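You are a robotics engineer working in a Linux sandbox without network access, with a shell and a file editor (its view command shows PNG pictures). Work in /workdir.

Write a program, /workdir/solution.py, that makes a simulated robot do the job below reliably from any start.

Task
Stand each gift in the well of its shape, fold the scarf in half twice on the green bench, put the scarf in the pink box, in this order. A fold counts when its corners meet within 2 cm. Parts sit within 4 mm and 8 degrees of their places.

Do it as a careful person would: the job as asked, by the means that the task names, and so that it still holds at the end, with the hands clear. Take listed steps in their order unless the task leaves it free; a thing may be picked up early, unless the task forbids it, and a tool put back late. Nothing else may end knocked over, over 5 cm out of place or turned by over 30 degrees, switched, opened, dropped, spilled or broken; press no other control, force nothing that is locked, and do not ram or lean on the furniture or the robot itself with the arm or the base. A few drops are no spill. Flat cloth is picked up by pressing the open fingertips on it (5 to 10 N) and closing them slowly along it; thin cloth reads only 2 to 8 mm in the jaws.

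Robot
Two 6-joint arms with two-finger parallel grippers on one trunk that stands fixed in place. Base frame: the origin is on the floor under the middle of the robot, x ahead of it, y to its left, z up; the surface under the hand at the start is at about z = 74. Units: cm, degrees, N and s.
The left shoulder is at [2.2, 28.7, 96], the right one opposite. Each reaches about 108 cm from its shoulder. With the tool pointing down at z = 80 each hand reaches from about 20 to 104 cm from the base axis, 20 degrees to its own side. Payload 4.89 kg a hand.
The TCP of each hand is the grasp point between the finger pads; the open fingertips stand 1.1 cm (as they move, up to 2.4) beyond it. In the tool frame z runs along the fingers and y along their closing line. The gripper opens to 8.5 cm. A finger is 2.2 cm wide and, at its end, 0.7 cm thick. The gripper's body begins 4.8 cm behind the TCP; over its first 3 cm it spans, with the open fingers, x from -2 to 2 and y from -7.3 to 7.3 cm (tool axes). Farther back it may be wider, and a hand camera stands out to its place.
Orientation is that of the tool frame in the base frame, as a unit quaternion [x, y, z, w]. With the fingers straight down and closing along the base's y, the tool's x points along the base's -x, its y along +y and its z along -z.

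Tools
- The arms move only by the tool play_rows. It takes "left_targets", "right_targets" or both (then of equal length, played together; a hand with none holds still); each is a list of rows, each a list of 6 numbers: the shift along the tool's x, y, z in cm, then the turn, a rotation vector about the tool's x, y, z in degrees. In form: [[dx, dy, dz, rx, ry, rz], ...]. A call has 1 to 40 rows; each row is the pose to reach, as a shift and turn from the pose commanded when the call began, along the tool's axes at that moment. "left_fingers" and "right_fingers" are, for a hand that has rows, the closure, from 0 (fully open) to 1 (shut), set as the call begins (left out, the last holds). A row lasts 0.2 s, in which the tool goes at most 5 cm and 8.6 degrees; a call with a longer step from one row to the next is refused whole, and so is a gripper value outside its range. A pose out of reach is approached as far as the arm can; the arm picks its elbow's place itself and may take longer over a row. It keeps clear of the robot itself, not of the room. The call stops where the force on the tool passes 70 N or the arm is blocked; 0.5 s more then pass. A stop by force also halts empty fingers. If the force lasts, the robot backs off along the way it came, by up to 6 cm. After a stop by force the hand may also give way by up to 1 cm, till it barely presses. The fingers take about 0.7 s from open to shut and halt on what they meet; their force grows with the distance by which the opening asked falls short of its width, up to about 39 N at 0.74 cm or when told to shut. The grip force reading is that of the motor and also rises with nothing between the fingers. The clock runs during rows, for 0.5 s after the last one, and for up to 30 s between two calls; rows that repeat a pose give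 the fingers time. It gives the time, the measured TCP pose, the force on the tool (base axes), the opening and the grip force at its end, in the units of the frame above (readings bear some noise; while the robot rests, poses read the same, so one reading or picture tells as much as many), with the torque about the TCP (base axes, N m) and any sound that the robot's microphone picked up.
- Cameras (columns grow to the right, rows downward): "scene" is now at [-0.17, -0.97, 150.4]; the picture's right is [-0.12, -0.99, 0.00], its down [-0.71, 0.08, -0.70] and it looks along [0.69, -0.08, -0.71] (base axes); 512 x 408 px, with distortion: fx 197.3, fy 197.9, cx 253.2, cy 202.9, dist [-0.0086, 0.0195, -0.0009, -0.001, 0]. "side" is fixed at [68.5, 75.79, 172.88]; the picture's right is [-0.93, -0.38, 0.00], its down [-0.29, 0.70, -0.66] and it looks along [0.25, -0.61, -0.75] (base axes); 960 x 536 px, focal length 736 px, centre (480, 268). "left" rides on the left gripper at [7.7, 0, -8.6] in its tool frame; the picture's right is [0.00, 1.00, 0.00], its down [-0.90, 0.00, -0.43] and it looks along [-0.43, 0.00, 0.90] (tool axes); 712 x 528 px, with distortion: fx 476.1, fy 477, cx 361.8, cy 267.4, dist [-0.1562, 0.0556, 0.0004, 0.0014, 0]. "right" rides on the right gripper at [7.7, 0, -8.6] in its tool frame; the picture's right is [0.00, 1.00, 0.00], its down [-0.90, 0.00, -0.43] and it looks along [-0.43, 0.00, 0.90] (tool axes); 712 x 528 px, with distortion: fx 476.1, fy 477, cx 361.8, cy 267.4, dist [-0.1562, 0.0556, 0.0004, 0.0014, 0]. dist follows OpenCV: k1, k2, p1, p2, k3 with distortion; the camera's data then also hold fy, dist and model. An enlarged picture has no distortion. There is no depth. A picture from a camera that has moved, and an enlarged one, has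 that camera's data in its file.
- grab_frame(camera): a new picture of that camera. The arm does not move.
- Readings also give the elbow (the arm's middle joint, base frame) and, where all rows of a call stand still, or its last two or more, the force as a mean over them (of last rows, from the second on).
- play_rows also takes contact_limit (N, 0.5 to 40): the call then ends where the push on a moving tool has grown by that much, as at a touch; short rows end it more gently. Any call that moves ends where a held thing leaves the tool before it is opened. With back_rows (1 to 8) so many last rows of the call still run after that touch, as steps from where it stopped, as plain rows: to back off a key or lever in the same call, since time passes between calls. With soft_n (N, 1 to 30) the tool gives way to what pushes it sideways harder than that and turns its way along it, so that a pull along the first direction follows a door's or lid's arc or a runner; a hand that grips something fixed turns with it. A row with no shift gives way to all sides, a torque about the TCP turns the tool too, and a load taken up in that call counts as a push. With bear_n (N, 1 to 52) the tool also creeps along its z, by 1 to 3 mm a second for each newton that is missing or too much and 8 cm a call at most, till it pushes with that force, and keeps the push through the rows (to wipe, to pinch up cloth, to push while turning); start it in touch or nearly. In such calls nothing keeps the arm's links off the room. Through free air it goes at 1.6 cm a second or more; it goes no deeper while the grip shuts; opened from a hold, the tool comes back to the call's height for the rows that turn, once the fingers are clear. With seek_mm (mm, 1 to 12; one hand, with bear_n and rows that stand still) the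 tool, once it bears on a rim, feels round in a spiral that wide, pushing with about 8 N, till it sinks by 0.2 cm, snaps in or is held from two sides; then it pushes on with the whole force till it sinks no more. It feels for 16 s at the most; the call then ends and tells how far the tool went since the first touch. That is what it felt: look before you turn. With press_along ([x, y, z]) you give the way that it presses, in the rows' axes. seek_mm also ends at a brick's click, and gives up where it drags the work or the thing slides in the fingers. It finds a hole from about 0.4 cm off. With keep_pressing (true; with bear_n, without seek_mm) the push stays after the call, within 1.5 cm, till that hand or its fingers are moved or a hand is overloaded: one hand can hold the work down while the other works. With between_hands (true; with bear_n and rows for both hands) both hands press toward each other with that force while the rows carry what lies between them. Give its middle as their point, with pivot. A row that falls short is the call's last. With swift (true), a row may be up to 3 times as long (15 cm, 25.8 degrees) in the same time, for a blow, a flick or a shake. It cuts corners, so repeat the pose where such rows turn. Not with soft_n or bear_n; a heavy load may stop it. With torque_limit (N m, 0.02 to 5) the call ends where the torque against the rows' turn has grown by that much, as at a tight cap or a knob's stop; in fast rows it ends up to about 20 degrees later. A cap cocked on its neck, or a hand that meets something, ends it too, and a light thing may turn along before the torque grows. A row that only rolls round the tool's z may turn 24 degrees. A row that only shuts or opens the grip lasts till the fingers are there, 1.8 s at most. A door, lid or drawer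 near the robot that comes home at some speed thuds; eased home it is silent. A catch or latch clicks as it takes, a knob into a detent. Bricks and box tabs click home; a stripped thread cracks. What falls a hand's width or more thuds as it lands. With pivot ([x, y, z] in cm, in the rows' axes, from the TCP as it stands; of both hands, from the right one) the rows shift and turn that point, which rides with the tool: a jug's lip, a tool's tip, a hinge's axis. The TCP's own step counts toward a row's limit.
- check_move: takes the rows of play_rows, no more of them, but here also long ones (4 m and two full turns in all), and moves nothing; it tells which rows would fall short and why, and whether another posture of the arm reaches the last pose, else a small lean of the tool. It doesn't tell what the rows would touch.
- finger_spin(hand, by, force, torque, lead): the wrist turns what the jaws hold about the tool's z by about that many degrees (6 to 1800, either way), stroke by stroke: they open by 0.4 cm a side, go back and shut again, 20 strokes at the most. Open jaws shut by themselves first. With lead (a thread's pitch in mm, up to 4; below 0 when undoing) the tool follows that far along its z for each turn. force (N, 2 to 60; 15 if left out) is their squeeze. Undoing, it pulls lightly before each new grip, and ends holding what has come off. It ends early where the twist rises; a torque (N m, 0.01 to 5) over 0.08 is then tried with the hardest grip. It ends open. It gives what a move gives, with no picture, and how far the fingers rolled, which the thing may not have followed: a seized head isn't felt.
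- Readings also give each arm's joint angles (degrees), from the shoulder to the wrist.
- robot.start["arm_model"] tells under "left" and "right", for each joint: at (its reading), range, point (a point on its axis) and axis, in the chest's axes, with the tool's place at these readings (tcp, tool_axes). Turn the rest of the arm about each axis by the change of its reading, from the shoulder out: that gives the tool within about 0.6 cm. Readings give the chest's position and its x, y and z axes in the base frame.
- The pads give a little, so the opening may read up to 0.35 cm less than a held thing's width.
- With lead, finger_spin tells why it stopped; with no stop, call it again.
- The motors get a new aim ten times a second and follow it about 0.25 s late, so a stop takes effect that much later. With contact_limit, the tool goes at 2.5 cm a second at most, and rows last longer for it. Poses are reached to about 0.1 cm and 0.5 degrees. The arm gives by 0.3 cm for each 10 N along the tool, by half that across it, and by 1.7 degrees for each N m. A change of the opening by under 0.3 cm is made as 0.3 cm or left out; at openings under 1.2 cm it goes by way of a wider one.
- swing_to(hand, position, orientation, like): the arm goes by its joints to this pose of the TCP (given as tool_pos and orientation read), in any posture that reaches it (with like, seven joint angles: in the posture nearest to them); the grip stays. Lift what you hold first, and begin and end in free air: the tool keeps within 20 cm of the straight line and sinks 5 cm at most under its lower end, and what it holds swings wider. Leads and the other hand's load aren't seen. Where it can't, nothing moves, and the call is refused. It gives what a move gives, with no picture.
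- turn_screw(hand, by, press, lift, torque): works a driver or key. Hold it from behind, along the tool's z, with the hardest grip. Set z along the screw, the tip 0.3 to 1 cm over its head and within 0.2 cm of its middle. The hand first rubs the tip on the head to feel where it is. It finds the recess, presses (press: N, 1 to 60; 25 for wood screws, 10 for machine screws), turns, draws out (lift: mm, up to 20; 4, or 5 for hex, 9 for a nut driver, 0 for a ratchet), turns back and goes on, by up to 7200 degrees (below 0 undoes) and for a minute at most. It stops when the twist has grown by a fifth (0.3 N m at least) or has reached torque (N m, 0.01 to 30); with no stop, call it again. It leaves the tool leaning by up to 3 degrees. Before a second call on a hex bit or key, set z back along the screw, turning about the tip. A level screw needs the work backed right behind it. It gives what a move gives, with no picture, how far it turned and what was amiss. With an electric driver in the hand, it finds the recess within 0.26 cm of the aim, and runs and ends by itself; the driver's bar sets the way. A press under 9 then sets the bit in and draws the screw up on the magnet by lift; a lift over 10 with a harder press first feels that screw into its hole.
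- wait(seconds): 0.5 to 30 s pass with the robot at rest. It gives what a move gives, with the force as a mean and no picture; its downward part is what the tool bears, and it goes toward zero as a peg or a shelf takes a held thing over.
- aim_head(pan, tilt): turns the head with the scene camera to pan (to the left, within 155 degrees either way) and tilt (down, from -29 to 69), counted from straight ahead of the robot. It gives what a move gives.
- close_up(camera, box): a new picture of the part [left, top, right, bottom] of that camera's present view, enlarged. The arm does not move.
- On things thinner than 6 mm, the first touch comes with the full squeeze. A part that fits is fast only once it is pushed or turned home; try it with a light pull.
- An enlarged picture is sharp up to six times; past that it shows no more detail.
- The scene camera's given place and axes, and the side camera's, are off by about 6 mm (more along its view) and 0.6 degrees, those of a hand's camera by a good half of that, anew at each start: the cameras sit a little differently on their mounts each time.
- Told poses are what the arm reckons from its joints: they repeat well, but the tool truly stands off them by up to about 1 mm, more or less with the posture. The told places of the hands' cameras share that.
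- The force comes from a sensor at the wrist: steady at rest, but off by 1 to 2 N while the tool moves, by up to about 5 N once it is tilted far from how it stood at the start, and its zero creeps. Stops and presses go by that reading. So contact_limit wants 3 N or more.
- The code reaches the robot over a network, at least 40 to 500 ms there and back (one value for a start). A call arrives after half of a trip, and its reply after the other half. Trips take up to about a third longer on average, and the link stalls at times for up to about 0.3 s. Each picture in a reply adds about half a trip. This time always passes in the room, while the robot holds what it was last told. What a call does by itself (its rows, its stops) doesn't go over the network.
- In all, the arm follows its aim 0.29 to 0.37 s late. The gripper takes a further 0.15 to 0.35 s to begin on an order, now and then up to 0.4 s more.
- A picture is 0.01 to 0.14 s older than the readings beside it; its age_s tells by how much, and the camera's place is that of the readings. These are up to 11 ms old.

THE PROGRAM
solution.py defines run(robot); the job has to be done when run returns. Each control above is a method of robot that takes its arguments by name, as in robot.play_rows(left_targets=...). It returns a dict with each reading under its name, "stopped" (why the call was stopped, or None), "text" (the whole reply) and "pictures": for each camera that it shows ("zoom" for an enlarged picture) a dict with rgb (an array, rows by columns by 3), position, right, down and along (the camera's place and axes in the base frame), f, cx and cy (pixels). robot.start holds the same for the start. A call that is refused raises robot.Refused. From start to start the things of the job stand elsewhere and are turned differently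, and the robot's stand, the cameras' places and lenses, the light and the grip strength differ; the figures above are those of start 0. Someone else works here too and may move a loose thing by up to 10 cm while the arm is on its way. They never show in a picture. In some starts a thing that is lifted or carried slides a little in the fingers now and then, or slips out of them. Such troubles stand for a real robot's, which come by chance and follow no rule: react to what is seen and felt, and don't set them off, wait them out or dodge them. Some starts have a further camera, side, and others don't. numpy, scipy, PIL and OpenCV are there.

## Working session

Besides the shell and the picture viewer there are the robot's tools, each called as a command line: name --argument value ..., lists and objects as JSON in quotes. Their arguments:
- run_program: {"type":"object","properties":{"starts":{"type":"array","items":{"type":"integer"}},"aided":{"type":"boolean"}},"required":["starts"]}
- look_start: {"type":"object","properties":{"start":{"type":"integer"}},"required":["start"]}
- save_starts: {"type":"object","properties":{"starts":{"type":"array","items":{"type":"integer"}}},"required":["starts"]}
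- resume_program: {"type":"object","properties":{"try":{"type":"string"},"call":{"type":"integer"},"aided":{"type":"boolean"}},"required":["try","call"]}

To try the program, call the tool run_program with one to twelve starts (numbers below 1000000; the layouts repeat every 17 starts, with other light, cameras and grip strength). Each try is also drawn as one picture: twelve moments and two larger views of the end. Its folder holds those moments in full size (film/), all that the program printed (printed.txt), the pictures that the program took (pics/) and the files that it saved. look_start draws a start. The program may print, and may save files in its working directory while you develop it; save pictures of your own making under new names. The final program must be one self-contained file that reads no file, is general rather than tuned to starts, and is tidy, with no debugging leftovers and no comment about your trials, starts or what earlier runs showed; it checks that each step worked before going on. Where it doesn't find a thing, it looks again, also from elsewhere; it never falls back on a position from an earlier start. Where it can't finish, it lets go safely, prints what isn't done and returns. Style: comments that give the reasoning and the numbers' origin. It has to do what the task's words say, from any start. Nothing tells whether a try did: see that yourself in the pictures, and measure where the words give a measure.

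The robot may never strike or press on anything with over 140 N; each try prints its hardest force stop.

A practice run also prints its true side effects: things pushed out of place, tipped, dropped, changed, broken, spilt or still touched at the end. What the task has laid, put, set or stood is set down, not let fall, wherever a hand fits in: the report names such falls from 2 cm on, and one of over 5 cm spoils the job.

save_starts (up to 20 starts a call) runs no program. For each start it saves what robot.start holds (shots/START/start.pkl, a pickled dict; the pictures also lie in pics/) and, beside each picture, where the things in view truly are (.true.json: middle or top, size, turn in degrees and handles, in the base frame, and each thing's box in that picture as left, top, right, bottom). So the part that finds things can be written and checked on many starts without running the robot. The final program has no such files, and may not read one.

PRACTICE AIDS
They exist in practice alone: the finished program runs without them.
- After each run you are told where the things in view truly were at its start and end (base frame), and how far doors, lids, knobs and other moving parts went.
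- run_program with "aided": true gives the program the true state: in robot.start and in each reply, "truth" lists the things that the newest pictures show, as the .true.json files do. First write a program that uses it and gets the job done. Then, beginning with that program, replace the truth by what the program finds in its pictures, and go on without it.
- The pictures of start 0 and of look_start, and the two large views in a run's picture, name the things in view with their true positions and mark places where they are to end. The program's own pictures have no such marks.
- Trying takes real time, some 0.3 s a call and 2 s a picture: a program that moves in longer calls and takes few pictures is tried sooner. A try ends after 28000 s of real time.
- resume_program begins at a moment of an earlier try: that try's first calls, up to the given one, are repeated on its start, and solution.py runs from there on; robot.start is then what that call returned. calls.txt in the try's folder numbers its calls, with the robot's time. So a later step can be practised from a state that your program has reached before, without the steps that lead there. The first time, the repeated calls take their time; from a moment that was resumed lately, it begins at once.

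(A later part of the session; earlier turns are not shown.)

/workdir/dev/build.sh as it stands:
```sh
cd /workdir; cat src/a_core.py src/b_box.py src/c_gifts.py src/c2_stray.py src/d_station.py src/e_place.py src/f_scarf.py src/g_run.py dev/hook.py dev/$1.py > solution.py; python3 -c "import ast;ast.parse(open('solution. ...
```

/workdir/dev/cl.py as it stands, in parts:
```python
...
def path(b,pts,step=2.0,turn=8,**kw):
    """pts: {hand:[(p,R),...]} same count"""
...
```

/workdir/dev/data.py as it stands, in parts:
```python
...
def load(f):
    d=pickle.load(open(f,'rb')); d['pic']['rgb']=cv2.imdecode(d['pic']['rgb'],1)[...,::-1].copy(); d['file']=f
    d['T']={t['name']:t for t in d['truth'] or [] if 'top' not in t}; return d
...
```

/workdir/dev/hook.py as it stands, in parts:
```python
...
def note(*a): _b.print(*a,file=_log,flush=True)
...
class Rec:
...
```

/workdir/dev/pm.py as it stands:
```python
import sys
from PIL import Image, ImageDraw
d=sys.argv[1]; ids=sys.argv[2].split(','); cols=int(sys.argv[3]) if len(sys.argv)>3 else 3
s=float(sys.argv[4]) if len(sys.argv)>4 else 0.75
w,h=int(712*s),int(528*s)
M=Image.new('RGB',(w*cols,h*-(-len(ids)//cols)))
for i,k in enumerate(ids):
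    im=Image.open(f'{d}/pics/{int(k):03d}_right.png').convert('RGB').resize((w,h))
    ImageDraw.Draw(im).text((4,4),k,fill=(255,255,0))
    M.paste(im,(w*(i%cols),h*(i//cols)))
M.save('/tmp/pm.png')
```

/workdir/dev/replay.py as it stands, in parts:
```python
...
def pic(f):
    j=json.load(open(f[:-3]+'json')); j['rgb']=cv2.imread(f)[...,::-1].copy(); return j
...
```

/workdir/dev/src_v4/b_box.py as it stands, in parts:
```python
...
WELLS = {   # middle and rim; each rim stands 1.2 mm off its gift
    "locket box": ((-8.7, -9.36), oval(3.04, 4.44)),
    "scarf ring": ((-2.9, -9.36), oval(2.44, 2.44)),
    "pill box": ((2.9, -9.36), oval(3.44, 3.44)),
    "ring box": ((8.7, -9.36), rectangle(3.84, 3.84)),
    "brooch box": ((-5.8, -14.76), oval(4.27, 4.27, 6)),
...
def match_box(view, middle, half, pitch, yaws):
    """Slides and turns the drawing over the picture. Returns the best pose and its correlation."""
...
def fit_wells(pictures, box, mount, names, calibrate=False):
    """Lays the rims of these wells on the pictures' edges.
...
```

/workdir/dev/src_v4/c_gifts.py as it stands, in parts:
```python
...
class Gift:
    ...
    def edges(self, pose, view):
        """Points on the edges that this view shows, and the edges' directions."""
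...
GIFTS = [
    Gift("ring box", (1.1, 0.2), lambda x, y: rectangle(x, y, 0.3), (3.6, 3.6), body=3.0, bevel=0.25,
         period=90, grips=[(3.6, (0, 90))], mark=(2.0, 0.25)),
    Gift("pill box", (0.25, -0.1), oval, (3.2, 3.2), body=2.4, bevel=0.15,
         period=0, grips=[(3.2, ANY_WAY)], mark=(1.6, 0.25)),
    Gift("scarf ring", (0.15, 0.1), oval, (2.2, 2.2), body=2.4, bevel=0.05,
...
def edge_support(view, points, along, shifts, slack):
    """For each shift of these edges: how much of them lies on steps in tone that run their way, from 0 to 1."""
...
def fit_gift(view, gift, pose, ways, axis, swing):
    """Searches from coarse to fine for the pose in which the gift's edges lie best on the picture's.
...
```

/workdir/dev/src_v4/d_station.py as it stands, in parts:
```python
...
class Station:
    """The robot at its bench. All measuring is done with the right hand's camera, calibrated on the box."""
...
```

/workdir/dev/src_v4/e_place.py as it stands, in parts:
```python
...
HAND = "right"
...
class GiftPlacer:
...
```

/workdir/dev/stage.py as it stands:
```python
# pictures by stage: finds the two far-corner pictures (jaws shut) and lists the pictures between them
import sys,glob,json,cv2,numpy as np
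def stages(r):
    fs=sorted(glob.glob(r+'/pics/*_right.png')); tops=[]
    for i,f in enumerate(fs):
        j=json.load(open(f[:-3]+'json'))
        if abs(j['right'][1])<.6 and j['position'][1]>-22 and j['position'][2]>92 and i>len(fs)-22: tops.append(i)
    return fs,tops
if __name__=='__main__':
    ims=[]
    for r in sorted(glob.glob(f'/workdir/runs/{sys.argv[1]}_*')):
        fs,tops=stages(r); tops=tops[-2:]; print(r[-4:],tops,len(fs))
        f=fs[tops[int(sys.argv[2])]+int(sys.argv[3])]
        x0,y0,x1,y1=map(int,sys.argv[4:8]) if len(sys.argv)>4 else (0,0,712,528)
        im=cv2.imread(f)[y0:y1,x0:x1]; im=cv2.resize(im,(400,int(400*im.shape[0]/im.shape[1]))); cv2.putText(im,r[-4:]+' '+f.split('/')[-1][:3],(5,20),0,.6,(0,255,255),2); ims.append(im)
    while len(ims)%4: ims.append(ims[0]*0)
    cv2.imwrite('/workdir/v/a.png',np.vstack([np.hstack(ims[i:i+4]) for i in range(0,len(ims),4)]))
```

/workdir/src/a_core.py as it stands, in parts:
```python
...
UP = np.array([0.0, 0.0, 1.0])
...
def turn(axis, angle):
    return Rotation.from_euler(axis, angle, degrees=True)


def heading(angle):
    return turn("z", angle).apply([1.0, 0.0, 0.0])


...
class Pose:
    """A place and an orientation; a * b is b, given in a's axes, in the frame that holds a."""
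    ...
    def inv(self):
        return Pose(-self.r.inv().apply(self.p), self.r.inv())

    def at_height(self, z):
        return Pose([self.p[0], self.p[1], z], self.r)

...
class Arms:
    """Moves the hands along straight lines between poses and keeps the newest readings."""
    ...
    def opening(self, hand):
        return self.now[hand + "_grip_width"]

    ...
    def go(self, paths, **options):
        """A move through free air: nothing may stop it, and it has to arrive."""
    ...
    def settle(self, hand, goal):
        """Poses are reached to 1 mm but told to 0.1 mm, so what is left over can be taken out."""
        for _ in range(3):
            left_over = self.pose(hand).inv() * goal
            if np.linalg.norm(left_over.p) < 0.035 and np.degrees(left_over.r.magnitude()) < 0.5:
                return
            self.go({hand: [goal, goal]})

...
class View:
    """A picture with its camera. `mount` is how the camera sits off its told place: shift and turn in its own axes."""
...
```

View /tmp/pm.png

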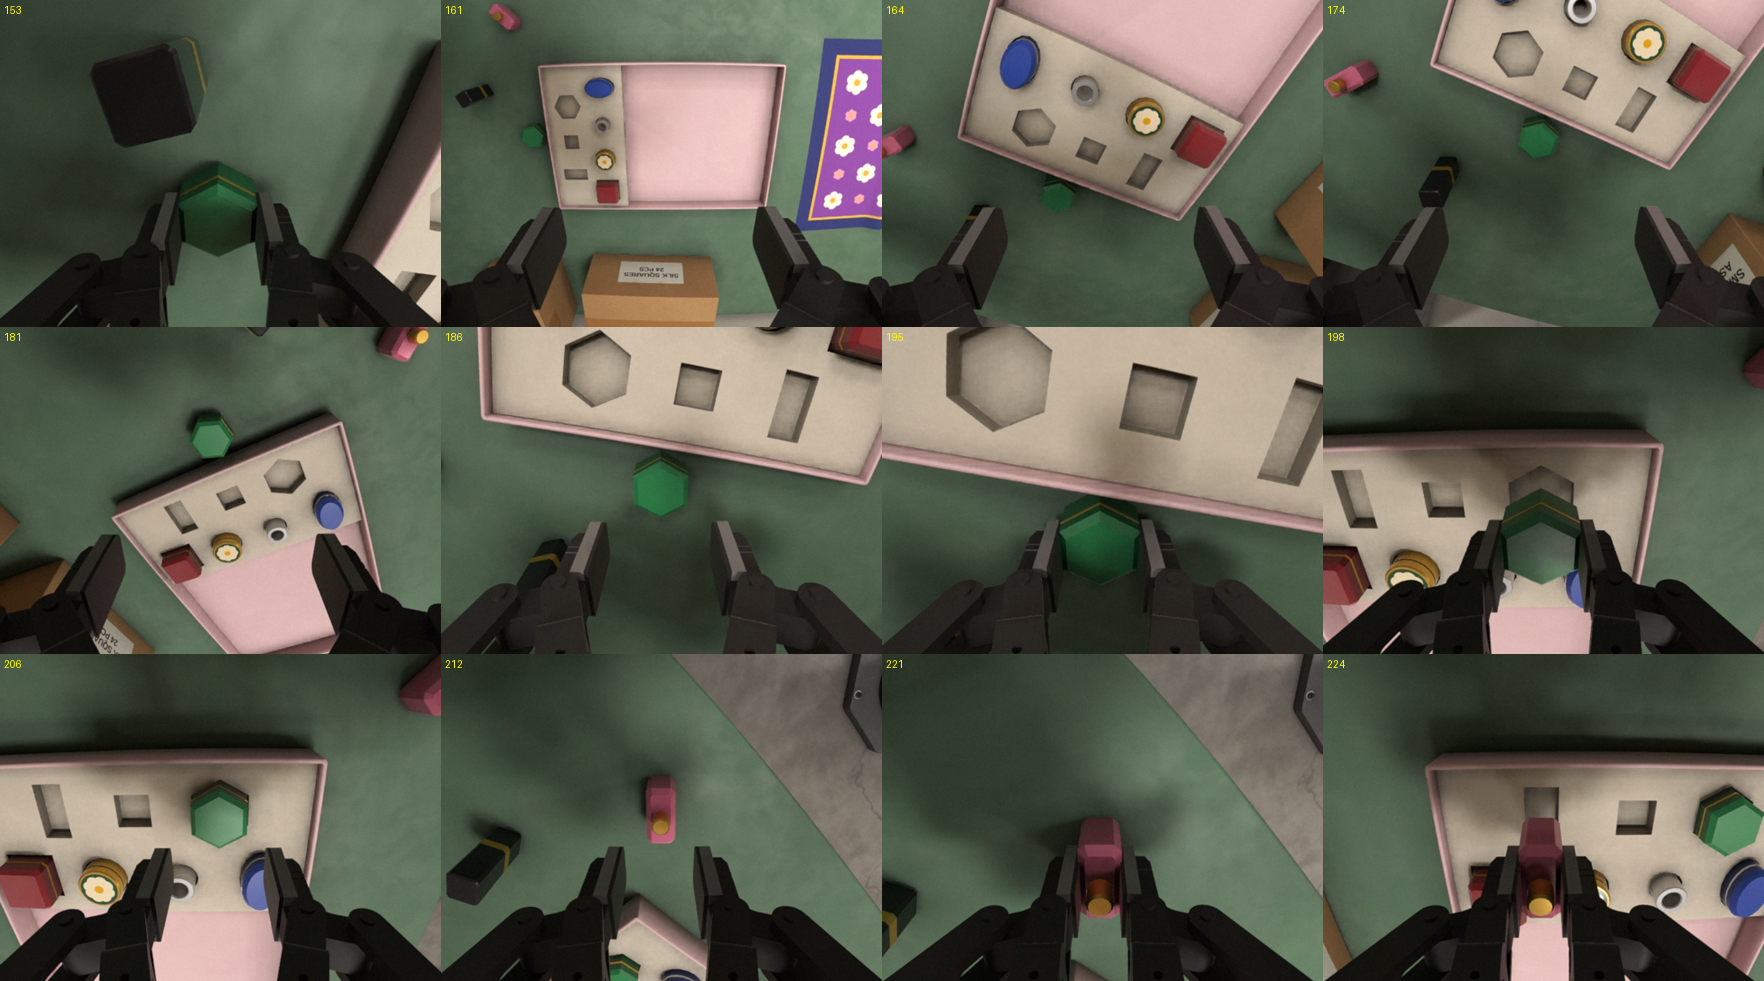

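```bash
cd /workdir && python3 dev/pm.py runs/088_start5005 280,283,286,289,292,299,302,305,324,327,334,341 4 0.62; python3 - <<'E'
from PIL import Image
a=Image.open('/workdir/runs/088_start5005/pics/221_right.png'); b=Image.open('/workdir/runs/088_start5005/pics/224_right.png')
M=Image.new('RGB',(1600,800))
for i,im in enumerate((a,b)): M.paste(im.crop((230,160,490,420)).resize((800,800),Image.LANCZOS),(800*i,0))
M.save('/tmp/z.png')
E
cat runs/088_start5005/pics/22[14]_right.json
```

```text
{"position": [59.32, -51.8, 86.27], "right": [-0.7107, 0.7035, 0.0018], "down": [0.6379, 0.6433, 0.4236], "along": [0.2968, 0.3022, -0.9059], "f": 476.1, "cx": 361.8, "cy": 267.4, "fy": 477.0, "dist": [-0.1562, 0.0556, 0.0004, 0.0014, 0], "model": "radial", "age_s": 0.139}{"position": [89.72, -45.67, 91.61], "right": [-1.0, 0.0034, -0.0041], "down": [0.0013, 0.9007, 0.4343], "along": [0.0052, 0.4343, -0.9007], "f": 476.1, "cx": 361.8, "cy": 267.4, "fy": 477.0, "dist": [-0.1562, 0.0556, 0.0004, 0.0014, 0], "model": "radial", "age_s": 0.128}
```

View /tmp/pm.png

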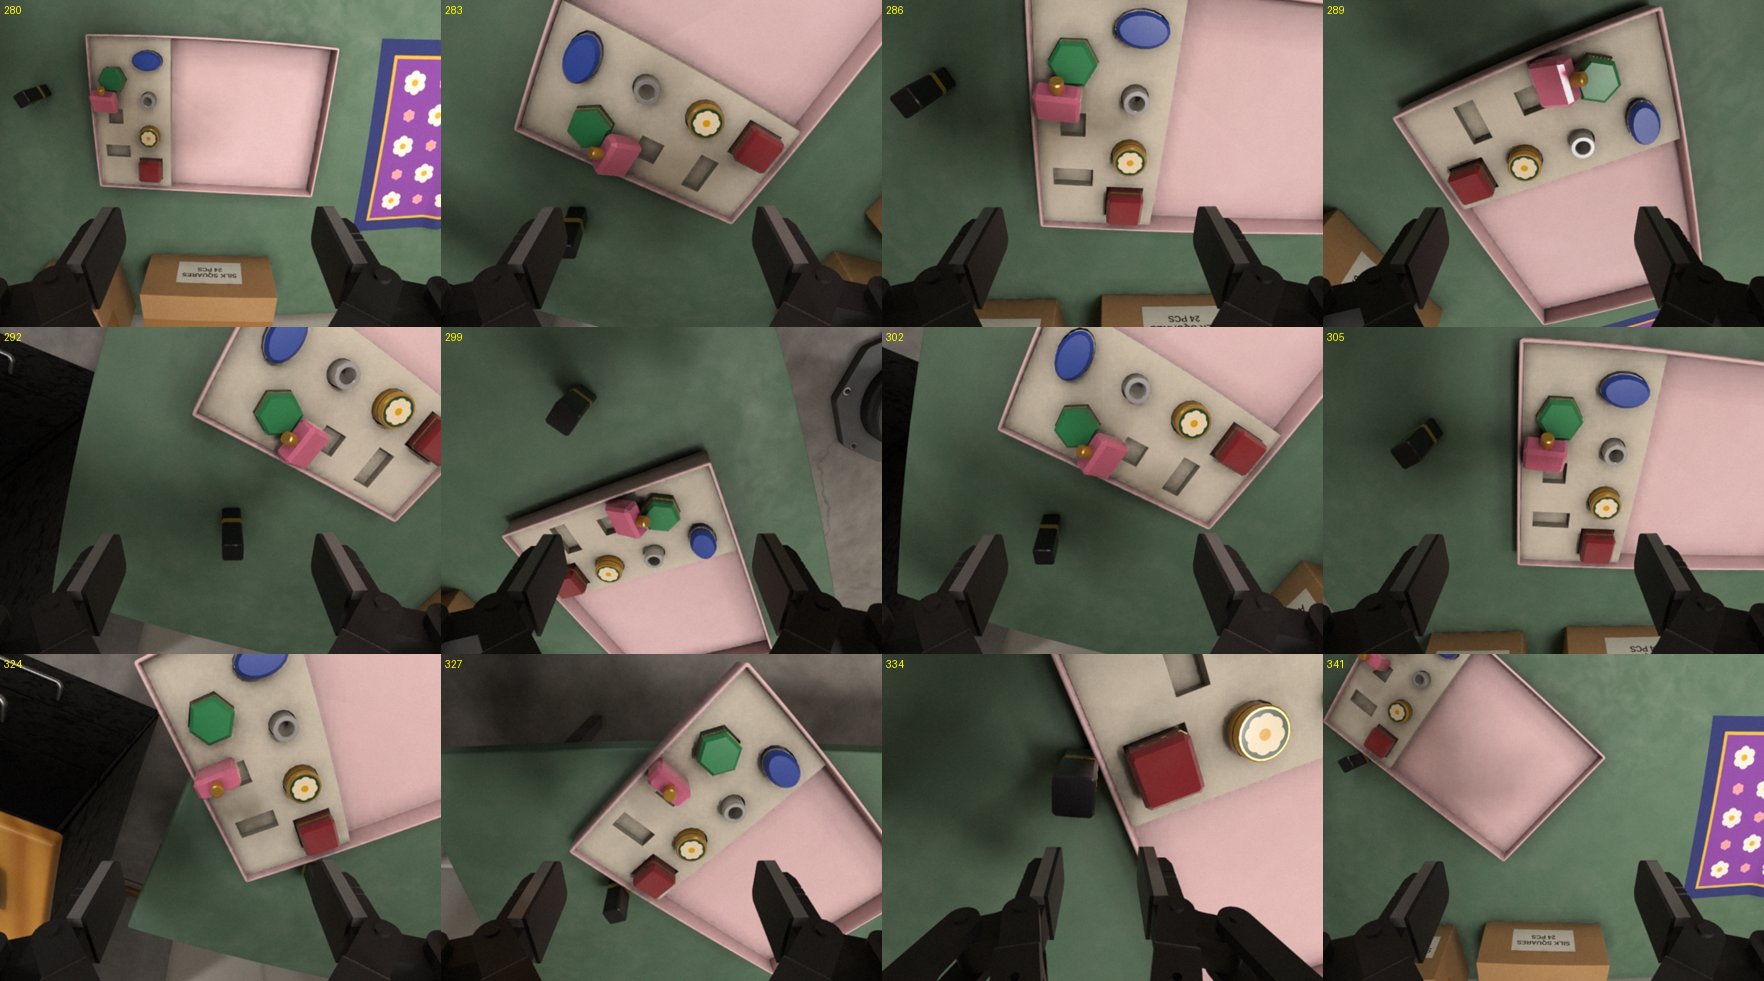

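View /tmp/z.png

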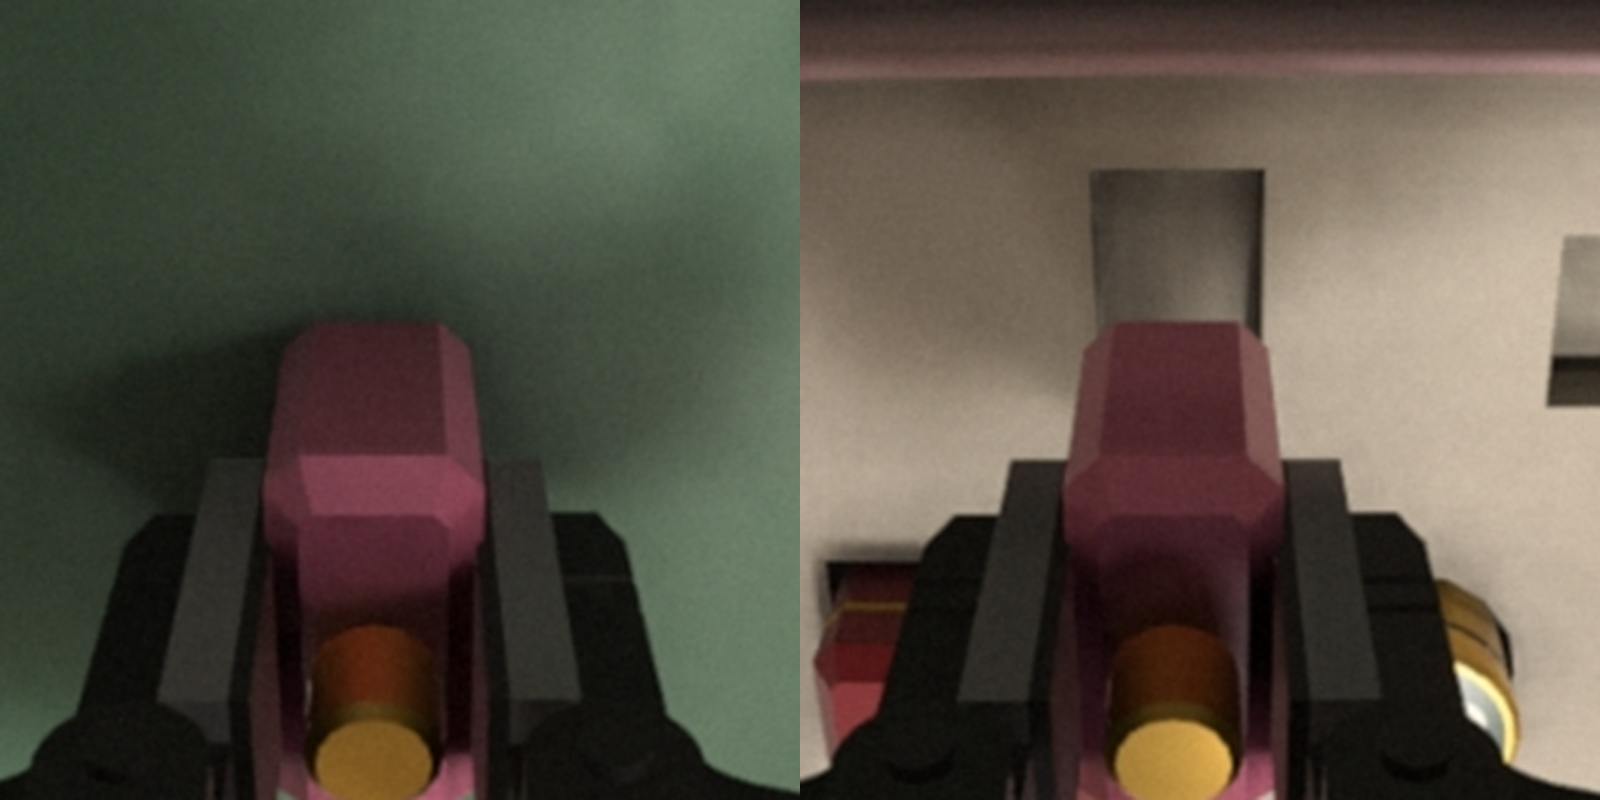

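```bash
cd /workdir && cat dev/refit.py | head -40; cat src/b_box.py; sed -n 30,94p src/a_core.py
```

```text
import sys,glob,os
sys.path.insert(0,'/workdir/dev')
from replay import *
from multiprocessing import Pool
def one(r):
    fs=sorted(glob.glob(r+'/pics/*_right.png'),key=lambda f:int(os.path.basename(f).split('_')[0]))[1:]
    js=[json.load(open(f[:-3]+'json')) for f in fs]
    box,_=S.match_box(S.View(pic(r+'/pics/000_scene.png')),[85,0,74],(45,60),1.0,range(0,360,8))
    k=[i for i,j in enumerate(js) if abs(j['right'][0])>.9][0]
    box,m=S.match_box(S.View(pic(fs[k-2])),box.p,(14,14),.4,box.yaw+np.arange(-24,25,2))
    box,mount,found=S.fit_wells([pic(f) for f in fs[k-1:k+3]],box,np.zeros(6),list(S.WELLS),True)
    e=[i for i,j in enumerate(js) if j['along'][2]<-.999 and j['position'][2]>108][-1]
    out=r[-13:]
    ids=range(e-3,e)
    if '4015' in r: ids=[i for i,f in enumerate(fs) if os.path.basename(f)[:3] in('861','864','867')]; box=box+[0,1.42,0]
    P=[pic(fs[i]) for i in ids]
    for d in ([0,0,0],[.4,-.4,0],[-.4,.4,0]):
        b,_,f=S.fit_wells(P,S.Pose(box.p+d,S.turn('z',box.yaw+d[0]*3)),mount,list(S.WELLS)); out+=f'  {(b.p-box.p)[:2]} {b.yaw-box.yaw:.2f} f{f:.2f}'
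    st=S.Station.__new__(S.Station); st.box=box; st.arms=None
    G=S.GiftPlacer(st); views=[S.View(p,mount) for p in P]
    out+='\n      '
    for g in S.GIFTS:
        shifts,part=S.cube(.6,9),g.in_well()
        sup=np.mean([S.edge_support(v,*part.edges(G.well(g),v),shifts,.1) for v in views],0)
        out+=f' {g.name[:4]} {sup.max():.2f}/{np.linalg.norm(shifts[sup.argmax()]+.08*S.UP):.2f}'
    return out
if __name__=='__main__':
    for o in Pool(4).imap(one,sorted(glob.glob('/workdir/runs/'+sys.argv[1]))): print(o)


# ---------------------------------------------------------------- the pink box
# Its frame stands on the bench under its middle, with y along its length, away from the wells.
# All sizes were measured in pictures from several sides.

BOX_SIZE = (24.5, 36.7)
BOX_RIM, BOX_FLOOR, INSERT_TOP, WELL_FLOOR = 3.0, 0.4, 2.2, 1.2     # heights over the bench
INSERT_EDGE = -6.0                                                  # the insert fills the box up to this y
INSERT = np.array([0.0, -12.0, INSERT_TOP])                         # its middle
COMPARTMENT = np.array([0.0, 6.0, BOX_FLOOR])                       # middle of the rest, 24 cm square
WELLS = {   # middle and rim; each rim stands 1.2 mm off its gift
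    "locket box": ((-8.7, -9.36), oval(3.04, 4.44)),
    "scarf ring": ((-2.9, -9.36), oval(2.44, 2.44)),
    "pill box": ((2.9, -9.36), oval(3.44, 3.44)),
    "ring box": ((8.7, -9.36), rectangle(3.84, 3.84)),
    "brooch box": ((-5.8, -14.76), oval(4.27, 4.27, 6)),
    "lipstick case": ((0.0, -14.76), rectangle(2.34, 2.34)),
    "scent bottle": ((5.8, -14.76), rectangle(2.04, 4.04)),
}
BENCH_GREEN, BOX_PINK, INSERT_CREAM, WELL_SHADE = (80, 110, 85), (210, 170, 170), (190, 178, 155), (125, 116, 100)


def brightness_and_tint(tones):
    """Tints count double: unlike brightness, they do not change in the shade of an arm."""
    mean = tones.mean(-1, keepdims=True)
    return (0.5 * mean + 2.0 * (tones - mean)).astype(np.float32)


def box_drawing(pitch):
    """The box from above, with a strip of bench round it."""
    grid = plan_grid(np.zeros(3), np.array(BOX_SIZE) / 2 + 2.5, pitch)
    drawing = np.full(grid.shape, BENCH_GREEN, np.uint8)

    def paint(outline, colour):
        corners = (outline - grid[0, 0, :2])[:, ::-1] / pitch
        cv2.fillPoly(drawing, [np.int32(corners * 16)], colour, cv2.LINE_AA, 4)

    paint(rectangle(*BOX_SIZE), BOX_PINK)
    paint(rectangle(23.8, 12.0) + INSERT[:2], INSERT_CREAM)
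    for middle, rim in WELLS.values():
        paint(rim + middle, WELL_SHADE)
    return brightness_and_tint(np.log(drawing + 8.0))


def match_box(view, middle, half, pitch, yaws):
    """Slides and turns the drawing over the picture. Returns the best pose and its correlation."""
    drawing = box_drawing(pitch)
    tones = brightness_and_tint(view.tones)
    level = plan_grid(np.zeros(3), np.add(half, np.array(drawing.shape[:2]) * pitch / 2), pitch)
    best = (-1.0, None)
    for yaw in yaws:
        grid = turn("z", yaw).apply(level.reshape(-1, 3)).reshape(level.shape) + middle
        scores = cv2.matchTemplate(sample(tones, view.project(grid + INSERT_TOP * UP)), drawing, cv2.TM_CCOEFF_NORMED)
        _, score, _, (column, row) = cv2.minMaxLoc(scores)
        if score > best[0]:
            best = (score, Pose(grid[row + len(drawing) // 2, column + drawing.shape[1] // 2], turn("z", yaw)))
    return best[1], best[0]


def fit_wells(pictures, box, mount, names, calibrate=False):
    """Lays the rims of these wells on the pictures' edges.

    With `calibrate` the camera's mount is fitted as well, which takes views from several sides.
    Returns the box, the mount and the share of the rims that was found in its place.
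    """
    rims = [along_outline(WELLS[name][1] + WELLS[name][0], INSERT_TOP, 0.3) for name in names]
    points, along = (np.vstack(part) for part in zip(*rims))

    def unpack(x):
        return Pose(box.p + [x[0], x[1], 0], turn("z", x[2]) * box.r), x[3:] if calibrate else mount

    def misses(x):
        pose, guess = unpack(x)
        off = [((View(picture, guess).project(pose.apply(points)) - found) * normals).sum(1)[clear]
               for picture, (found, normals, clear) in zip(pictures, edges)]
        return np.concatenate(off + [x * 0.5])      # a weak pull to the told values fixes what no view shows

    x = np.r_[0.0, 0.0, 0.0, mount if calibrate else []]
    for reach in (0.7, 0.45, 0.25, 0.12, 0.08):
        pose, guess = unpack(x)
        edges = []
        for view in (View(picture, guess) for picture in pictures):
            pixels, normals = edge_normals(view, pose.apply(points), pose.r.apply(along))
            scale = view.focal[0] / np.linalg.norm(pose.apply(points).mean(0) - view.origin)
            # Seen from above these normals point into the well, which is darker than the insert's top.
            found, step = strongest_step(view, pixels, normals, max(2, round(reach * scale)), lambda d: -d.mean(-1))
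            edges.append((found, normals, step > 0.025))
        fit = least_squares(misses, x, loss="cauchy", f_scale=max(0.5, 4 * reach))
        x = fit.x
    return (*unpack(x), (np.abs(fit.fun[:-len(x)]) < 1.2).sum() / (len(points) * len(pictures)))
    """A step did not work out."""


def report(trouble):
    print(f"Trying again, as {trouble}.")


def turn(axis, angle):
    return Rotation.from_euler(axis, angle, degrees=True)


def heading(angle):
    return turn("z", angle).apply([1.0, 0.0, 0.0])


def wrap(angle, period=360.0):
    return (angle + period / 2) % period - period / 2


class Pose:
    """A place and an orientation; a * b is b, given in a's axes, in the frame that holds a."""

    def __init__(self, p=(0, 0, 0), r=None):
        self.p = np.array(p, float)
        self.r = Rotation.identity() if r is None else r

    def __mul__(self, other):
        return Pose(self.apply(other.p), self.r * other.r)

    def __add__(self, shift):
        return Pose(self.p + shift, self.r)

    def apply(self, points):
        return self.p + self.r.apply(points)

    def inv(self):
        return Pose(-self.r.inv().apply(self.p), self.r.inv())

    def at_height(self, z):
        return Pose([self.p[0], self.p[1], z], self.r)

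    @property
    def yaw(self):
        x = self.r.apply([1, 0, 0])
        return np.degrees(np.arctan2(x[1], x[0]))

    @property
    def tilt(self):
        return np.degrees(np.arccos(np.clip(self.r.apply(UP)[2], -1, 1)))


# ---------------------------------------------------------------- the hands

def fingers_down(yaw=0.0, lean=0.0):
    """At yaw 0 the jaws close along y and the camera is on the robot's side; lean tips the fingers away from it."""
    return turn("z", yaw) * turn("y", -lean) * Rotation.from_quat([0, 1, 0, 0])


def tip_length(opening):
    """How far the fingertips stand beyond the TCP; measured by touching the bench at these openings."""
    return np.interp(opening, [0, 1.7, 3.0, 4.3, 6.4, 8.5], [2.44, 2.42, 2.37, 2.22, 1.8, 1.1])


def tips_at(point, rotation, opening=0.0):
    """The TCP pose that puts the middle between the fingertips at this point."""
```

```bash
cd /workdir && cat dev/replay.py && cat > dev/r5005.py <<'E'
import sys,glob,os
sys.path.insert(0,'/workdir/dev')
from replay import *
r='/workdir/runs/088_start5005'
P=lambda k: pic(f'{r}/pics/{k:03d}_right.png')
box,_=S.match_box(S.View(pic(r+'/pics/000_scene.png')),[85,0,74],(45,60),1.0,range(0,360,8))
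box,m=S.match_box(S.View(P(5)),box.p,(14,14),.4,box.yaw+np.arange(-24,25,2))
box,mount,found=S.fit_wells([P(k) for k in (8,15,17,20)],box,np.zeros(6),list(S.WELLS),True)
print(box.p,box.yaw,mount,found)
for ids in ((164,168,171),(206,),(224,),(283,286,289)):
    b,_,f=S.fit_wells([P(k) for k in ids],box+([-2.5,0,0] if ids[0]==283 else [0,0,0]),mount,list(S.WELLS)); print(ids,b.p-box.p,b.yaw-box.yaw,f)
cam=S.Pose([59.6,-22.04,102.01])
j=json.load(open(r+'/pics/000_right.json')); print(j)
g=S.GIFTS[5]
pose,s=S.fit_gift(S.View(P(212),mount),g,S.Pose([64.6,-46.4,74],S.turn('z',46+90)),1.5*S.LEVEL_WAYS,S.UP,90); print('hover',pose.p,pose.yaw,s)
v=S.View(P(221),mount)
camin=S.Pose(S.CAMERA,S.Rotation.from_matrix(np.array([[0,1,0],[-.9026,0,-.4305],[-.4305,0,.9026]]).T))
hand=v.told*camin.inv(); print('hand',hand.p,hand.yaw,hand.tilt)
p2,s=S.fit_gift(v,g,pose,[.8*S.heading(hand.yaw)],S.UP,0); print('grip',p2.p,s)
for d in np.arange(-.9,.91,.1):
    q=pose+d*S.heading(hand.yaw); print(round(d,1),round(float(S.edge_support(v,*g.edges(q,v),np.zeros((1,3)),.05)[0]),2),end='; ')
held=hand.inv()*p2; print('\nheld',held.p,(held).yaw)
v=S.View(P(224),mount); hand=v.told*camin.inv()
p3,s=S.fit_gift(v,g,hand*held+-.6*S.UP,[.9*S.UP],S.UP,0); print('slid',(hand*held).p,p3.p,s,p3.yaw, 'well',(box*S.Pose([*S.WELLS[g.name][0],S.WELL_FLOOR])).p)
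for d in np.arange(-1.5,.31,.1):
    q=hand*held+d*S.UP; print(round(d,1),round(float(S.edge_support(v,*g.edges(q,v),np.zeros((1,3)),.05)[0]),2),end='; ')
E
python3 dev/r5005.py
```

```text
import sys,glob,json,cv2,numpy as np,importlib.util,pickle,os
sys.path.insert(0,'/workdir/dev')
from stage import stages
sp=importlib.util.spec_from_file_location('sol',os.environ.get('SOL','/workdir/solution.py')); S=importlib.util.module_from_spec(sp); sp.loader.exec_module(S)
np.set_printoptions(precision=2,suppress=True,linewidth=200)
def pic(f):
    j=json.load(open(f[:-3]+'json')); j['rgb']=cv2.imread(f)[...,::-1].copy(); return j
def setup(r):
    fs,tops=stages(r); fs=[f for f in fs if not f.endswith('000_right.png')]; fs,tops=stages(r); tops=tops[-2:]
    st=S.Station.__new__(S.Station); st.level=74.0
    c=r+'/cal.pkl'
    if not os.path.exists(c):
        box,_=S.match_box(S.View(pic(r+'/pics/000_scene.png')),[85,0,74],(45,60),1.0,range(0,360,8))
        k=[i for i,f in enumerate(fs) if abs(pic(f)['right'][0])>.9][0] if 1 else 0
        box,m=S.match_box(S.View(pic(fs[k-2])),box.p,(14,14),.4,box.yaw+np.arange(-24,25,2))
        box,mount,found=S.fit_wells([pic(f) for f in fs[k-1:k+3]],box,np.zeros(6),list(S.WELLS),True)
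        pickle.dump((box.p,box.yaw,mount,found),open(c,'wb'))
    p,yaw,st.mount,found=pickle.load(open(c,'rb')); st.box=S.Pose(p,S.turn('z',yaw))
    st.park=lambda h:None
    F=S.ScarfFolder.__new__(S.ScarfFolder); F.station=st
    q=[]
    st.look_at=lambda *a:S.View(pic(q.pop(0)),st.mount)
    # the edge picture: straight down, before the first fold
    e=[i for i,f in enumerate(fs[:tops[0]]) if pic(f)['along'][2]<-.999 and pic(f)['position'][2]>108][-1]
    q[:]=[fs[e]]; F.frame=F.find_edge()
    return F,fs,tops,q,e
if __name__=='__main__':
  for r in sorted(glob.glob(f'/workdir/runs/{sys.argv[1]}')):
    F,fs,tops,q,e=setup(r); print(r[-4:],F.frame.p)
    for a,b in ((e+1,tops[0]),(tops[0]+1,tops[1]),(tops[1]+1,tops[1]+3)):
        q[:]=fs[a:b]
        while q:
            n=q[0][-13:-10]
            try: p=F.measure(np.zeros(3))
            except IndexError: print('  ran out'); break
            print('  ',n,p.pose.p[:2],'yaw %.1f  %.2f x %.2f'%(p.pose.yaw,p.depth,p.width),'L',p.corners['left'][:2],'R',p.corners['right'][:2],'hem',p.hem.p[:2],'%.1f'%p.hem.yaw)
[ 84.04 -23.41  74.  ] -0.04381279497634204 [ 0.25  0.21 -0.81 -0.19 -0.19 -0.24] 0.9788135593220338
(164, 168, 171) [0.03 0.   0.  ] -0.06125138825790963 0.7782485875706214
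(206,) [0.   0.03 0.  ] 0.05814251992815464 0.652542372881356
(224,) [0.   0.02 0.  ] 0.03904293829250904 0.5508474576271186
(283, 286, 289) [-1.4 -0.   0. ] -3.743035925556996 0.11440677966101695
{'position': [60.44, -28.02, 109.73], 'right': [0.0019, 1.0, 0.0004], 'down': [0.9019, -0.0019, 0.4318], 'along': [0.4318, -0.0004, -0.9019], 'f': 476.1, 'cx': 361.8, 'cy': 267.4, 'fy': 477.0, 'dist': [-0.1562, 0.0556, 0.0004, 0.0014, 0], 'model': 'radial', 'age_s': 0.135}
hover [ 64.62 -46.38  74.  ] 136.0 0.5996365
hand [ 64.68 -46.36  77.61] -134.70793414975466 179.54818136046808
grip [ 64.59 -46.41  74.  ] 0.5092199
-0.9 0.26; -0.8 0.27; -0.7 0.24; -0.6 0.3; -0.5 0.34; -0.4 0.32; -0.3 0.35; -0.2 0.39; -0.1 0.44; -0.0 0.53; 0.1 0.51; 0.2 0.41; 0.3 0.36; 0.4 0.35; 0.5 0.3; 0.6 0.29; 0.7 0.32; 0.8 0.3; 0.9 0.29; 
held [0.07 0.02 3.61] 89.29208539002686
slid [ 89.77 -37.98  79.43] [ 89.77 -37.98  79.38] 0.4535556 -179.48820254776052 well [ 89.83 -38.17  75.2 ]
-1.5 0.25; -1.4 0.29; -1.3 0.3; -1.2 0.28; -1.1 0.29; -1.0 0.33; -0.9 0.31; -0.8 0.27; -0.7 0.27; -0.6 0.28; -0.5 0.28; -0.4 0.26; -0.3 0.32; -0.2 0.37; -0.1 0.44; 0.0 0.45; 0.1 0.42; 0.2 0.4; 0.3 0.42; 
```

```bash
cd /workdir && cat > dev/g27.py <<'E'
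def run(robot):
    R=Rec(robot); R.start.setdefault('truth',[]); S=Station.__new__(Station); R.job=S; S.robot=R; S.arms=A=Arms(R)
    S.mount=np.array([0.25,0.21,-0.81,-0.19,-0.19,-0.24]); S.level=74.0; S.box=Pose([84.04,-23.41,74.0],turn('z',-0.04))
    if 'right_tool_pos' not in A.now: note('keys',list(A.now)); A.now=R.wait(seconds=0.5)
    G=GiftPlacer(S); g=GIFTS[5]; A.asked['right']=0.6
    hand=A.pose('right'); held=hand.inv()*Pose([89.77,-37.98,79.43],turn('z',-179.49))
    well=G.well(g); well=Pose(well.p,turn('z',180-0.04)); put=well*held.inv()
    def show(tag):
        rep=R.grab_frame(camera='right'); h=A.pose('right'); d=put.inv()*h
        note(tag,h.p-put.p,np.degrees(d.r.as_rotvec()),A.now['right_wrist_force'],A.now['right_ft_torque'],A.opening('right'),A.now['stopped'])
        for t in rep.get('truth',[]):
            if t['name'] in('scent bottle','pink box'): note('     ',{k:v for k,v in t.items() if k!='box'})
    mv=A.move
    def move(paths,**kw):
        s=mv(paths,**kw); h=A.pose('right'); d=put.inv()*h
        note('   mv',kw,paths['right'][-1].p-put.p,'->',h.p-put.p,np.degrees(d.r.as_rotvec()),A.now['right_wrist_force'],s); return s
    A.move=move
    show('begin')
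    for x,y in ((0,0),(0.13,0)):
        aim=put+x*heading(put.yaw); above=aim+1.5*UP
        A.go({HAND:[A.pose(HAND).at_height(above.p[2]),above,above]},step=1); A.settle(HAND,above); show('above')
        A.move({HAND:[aim+-0.8*UP]},step=0.2,contact_limit=4); show('down')
        if A.pose(HAND).p[2]<put.p[2]+.4: break
E
sh dev/build.sh g27
```

```text
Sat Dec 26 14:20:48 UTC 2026
```

resume_program --try "088_start5005" --call 194 --aided true

```text
start 5005: the program ran to its end; ended at 271 s after 15 calls; force stops 0; side effects: gs scent is still touched; picture: runs/089_start5005/film.png
truly, at the start (base frame, cm): ring box middle [60.8, -14.6, 75.5], turned -74.0 degrees; scent bottle middle [64.6, -46.4, 76.2], turned 46.0 degrees; pill box middle [64.0, -3.5, 75.2], turned 1.0 degrees; lipstick case middle [75.6, -52.6, 77.2], turned -64.0 degrees; scarf ring middle [66.5, -15.7, 75.2], turned 20.0 degrees; brooch box middle [81.5, -49.6, 75.4], turned -109.0 degrees; locket box middle [59.4, -30.5, 75.3], turned 130.0 degrees; scarf middle [85.1, 19.9, 74.1], its own corners [[66.5, 36.7, 74.0], [67.7, 1.6, 74.0], [103.7, 2.8, 74.0], [102.5, 38.2, 74.0]], 100% lying open; green bench top [92.7, -17.5, 74.0], turned -90.0 degrees; pink box top [84.0, -17.5, 74.4], turned -90.0 degrees; pink box middle [84.0, -23.5, 75.5], turned -90.0 degrees
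truly, at the end (base frame, cm): ring box middle [92.7, -32.9, 76.7], turned -91.0 degrees; scent bottle middle [89.8, -38.5, 77.4], turned 89.0 degrees; pill box middle [86.9, -32.9, 76.4], turned 1.0 degrees; lipstick case middle [75.6, -52.6, 77.2], turned -64.0 degrees; scarf ring middle [81.2, -32.9, 76.4], turned 21.0 degrees; brooch box middle [78.2, -38.3, 76.5], turned 90.0 degrees; locket box middle [75.3, -32.9, 76.5], turned -93.0 degrees; scarf middle [85.1, 19.9, 74.1], its own corners [[66.5, 36.7, 74.0], [67.7, 1.6, 74.0], [103.7, 2.8, 74.0], [102.5, 38.2, 74.0]], 100% lying open; green bench top [92.7, -17.5, 74.0], turned -90.0 degrees; pink box top [84.0, -17.6, 74.4], turned -90.0 degrees; pink box middle [84.0, -23.6, 75.5], turned -90.0 degrees; sealed silk carton middle [117.5, -26.0, 79.5], turned -92.0 degrees; sealed novelty carton middle [118.0, -52.0, 81.0], turned -85.0 degrees; folded teal t-shirt middle [78.6, 62.9, 79.2], turned -91.0 degrees; folded teal t-shirt middle [79.4, 62.3, 77.1], turned -89.0 degrees; folded teal t-shirt middle [79.2, 62.7, 75.0], turned -89.0 degrees
truly, parts that move: ink pad lid turns from 0 (shut) to 175 (open) degrees: -0 at the start, -0 to -0 on the way, -0 at the end
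```

```bash
cd /workdir && cut -c1-330 runs/089_start5005/log.txt
```

```text
begin [-0.06  0.19  4.23] [-0.   -0.   -0.55] [0.1, -0.1, -0.1] [0.04, 0.0, -0.01] 1.79 None
      {'name': 'scent bottle', 'centre': [89.7, -38.0, 81.6], 'size': [3.8, 1.8, 4.3], 'yaw': 90.0, 'tilt': 1, 'foot_top_z': [79.4, 83.8]}
      {'name': 'pink box', 'top': [84.0, -17.5, 74.4], 'size': [24.0, 23.8], 'yaw': -90.0}
      {'name': 'pink box', 'centre': [84.0, -23.5, 75.5], 'size': [36.7, 24.5, 3.0], 'yaw': -90.0, 'tilt': 0, 'foot_top_z': [74.0, 77.0]}
   mv {'step': 1} [0.  0.  1.5] -> [ 0.02 -0.04  1.5 ] [-0.   -0.   -0.06] [-0.2, -0.4, 0.9] None
   mv {} [0.  0.  1.5] -> [ 0.01 -0.04  1.49] [-0.   -0.   -0.06] [0.0, -0.5, 1.4] None
   mv {} [0.  0.  1.5] -> [-0.06  0.04  1.51] [-0.08 -0.08 -0.06] [-0.6, -1.3, 0.6] None
   mv {} [0.  0.  1.5] -> [0.03 0.06 1.5 ] [-0.   -0.   -0.06] [-0.1, -0.6, 0.6] None
above [0.03 0.06 1.5 ] [-0.   -0.   -0.06] [-0.1, -0.6, 0.6] [0.1, -0.01, -0.01] 1.76 None
      {'name': 'scent bottle', 'centre': [89.8, -38.2, 77.4], 'size': [3.8, 1.8, 4.3], 'yaw': 89.0, 'tilt': 0, 'foot_top_z': [75.2, 79.5]}
      {'name': 'pink box', 'top': [84.0, -17.5, 74.4], 'size': [24.0, 23.8], 'yaw': -90.0}
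      {'name': 'pink box', 'centre': [84.0, -23.5, 75.5], 'size': [36.7, 24.5, 3.0], 'yaw': -90.0, 'tilt': 0, 'foot_top_z': [74.0, 77.0]}
   mv {'step': 0.2, 'contact_limit': 4} [ 0.   0.  -0.8] -> [0.03 0.04 1.5 ] [-0.   -0.   -0.06] [-0.2, -0.8, 1.5] stopped in row 3 (right hand): the force on the tool changed by as much as was asked; the commanded pose now lies on the row's line, as far along as the tool got
down [0.03 0.04 1.5 ] [-0.   -0.   -0.06] [-0.2, -0.8, 1.5] [0.1, -0.01, -0.01] 1.76 stopped in row 3 (right hand): the force on the tool changed by as much as was asked; the commanded pose now lies on the row's line, as far along as the tool got
      {'name': 'scent bottle', 'centre': [89.8, -38.3, 77.3], 'size': [3.8, 1.8, 4.3], 'yaw': 89.0, 'tilt': 0, 'foot_top_z': [75.2, 79.5]}
      {'name': 'pink box', 'top': [84.0, -17.5, 74.4], 'size': [24.0, 23.8], 'yaw': -90.0}
      {'name': 'pink box', 'centre': [84.0, -23.5, 75.5], 'size': [36.7, 24.5, 3.0], 'yaw': -90.0, 'tilt': 0, 'foot_top_z': [74.0, 77.0]}
   mv {'step': 1} [-0.   -0.13  1.5 ] -> [-0.04 -0.14  1.5 ] [ 0.    0.16 -0.06] [-0.5, 1.2, -0.1] None
   mv {} [-0.   -0.13  1.5 ] -> [-0.04 -0.13  1.51] [-0.08  0.24 -0.06] [-0.8, -0.1, 0.0] None
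   mv {} [-0.   -0.13  1.5 ] -> [ 0.06 -0.14  1.5 ] [-0.08 -0.24  0.42] [-1.0, -0.5, -0.6] None
   mv {} [-0.   -0.13  1.5 ] -> [-0.07 -0.12  1.5 ] [ 0.33  0.32 -0.06] [-0.5, -0.1, 0.3] None
above [-0.07 -0.12  1.5 ] [ 0.33  0.32 -0.06] [-0.5, -0.1, 0.3] [0.08, -0.02, 0.0] 1.76 None
      {'name': 'scent bottle', 'centre': [89.8, -38.5, 77.4], 'size': [3.8, 1.8, 4.3], 'yaw': 89.0, 'tilt': 0, 'foot_top_z': [75.2, 79.5]}
      {'name': 'pink box', 'top': [84.0, -17.6, 74.4], 'size': [24.0, 23.8], 'yaw': -90.0}
      {'name': 'pink box', 'centre': [84.0, -23.6, 75.5], 'size': [36.7, 24.5, 3.0], 'yaw': -90.0, 'tilt': 0, 'foot_top_z': [74.0, 77.0]}
   mv {'step': 0.2, 'contact_limit': 4} [-0.   -0.13 -0.8 ] -> [-0.05 -0.12  1.5 ] [ 0.33  0.32 -0.06] [0.3, -0.4, 0.2] stopped in row 3 (right hand): the force on the tool changed by as much as was asked; the commanded pose now lies on the row's line, as far along as the tool got
down [-0.05 -0.12  1.5 ] [ 0.33  0.32 -0.06] [0.3, -0.4, 0.2] [0.1, 0.03, 0.0] 1.76 stopped in row 3 (right hand): the force on the tool changed by as much as was asked; the commanded pose now lies on the row's line, as far along as the tool got
      {'name': 'scent bottle', 'centre': [89.8, -38.5, 77.4], 'size': [3.8, 1.8, 4.3], 'yaw': 89.0, 'tilt': 1, 'foot_top_z': [75.2, 79.5]}
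      {'name': 'pink box', 'top': [84.0, -17.6, 74.4], 'size': [24.0, 23.8], 'yaw': -90.0}
      {'name': 'pink box', 'centre': [84.0, -23.6, 75.5], 'size': [36.7, 24.5, 3.0], 'yaw': -90.0, 'tilt': 0, 'foot_top_z': [74.0, 77.0]}
```

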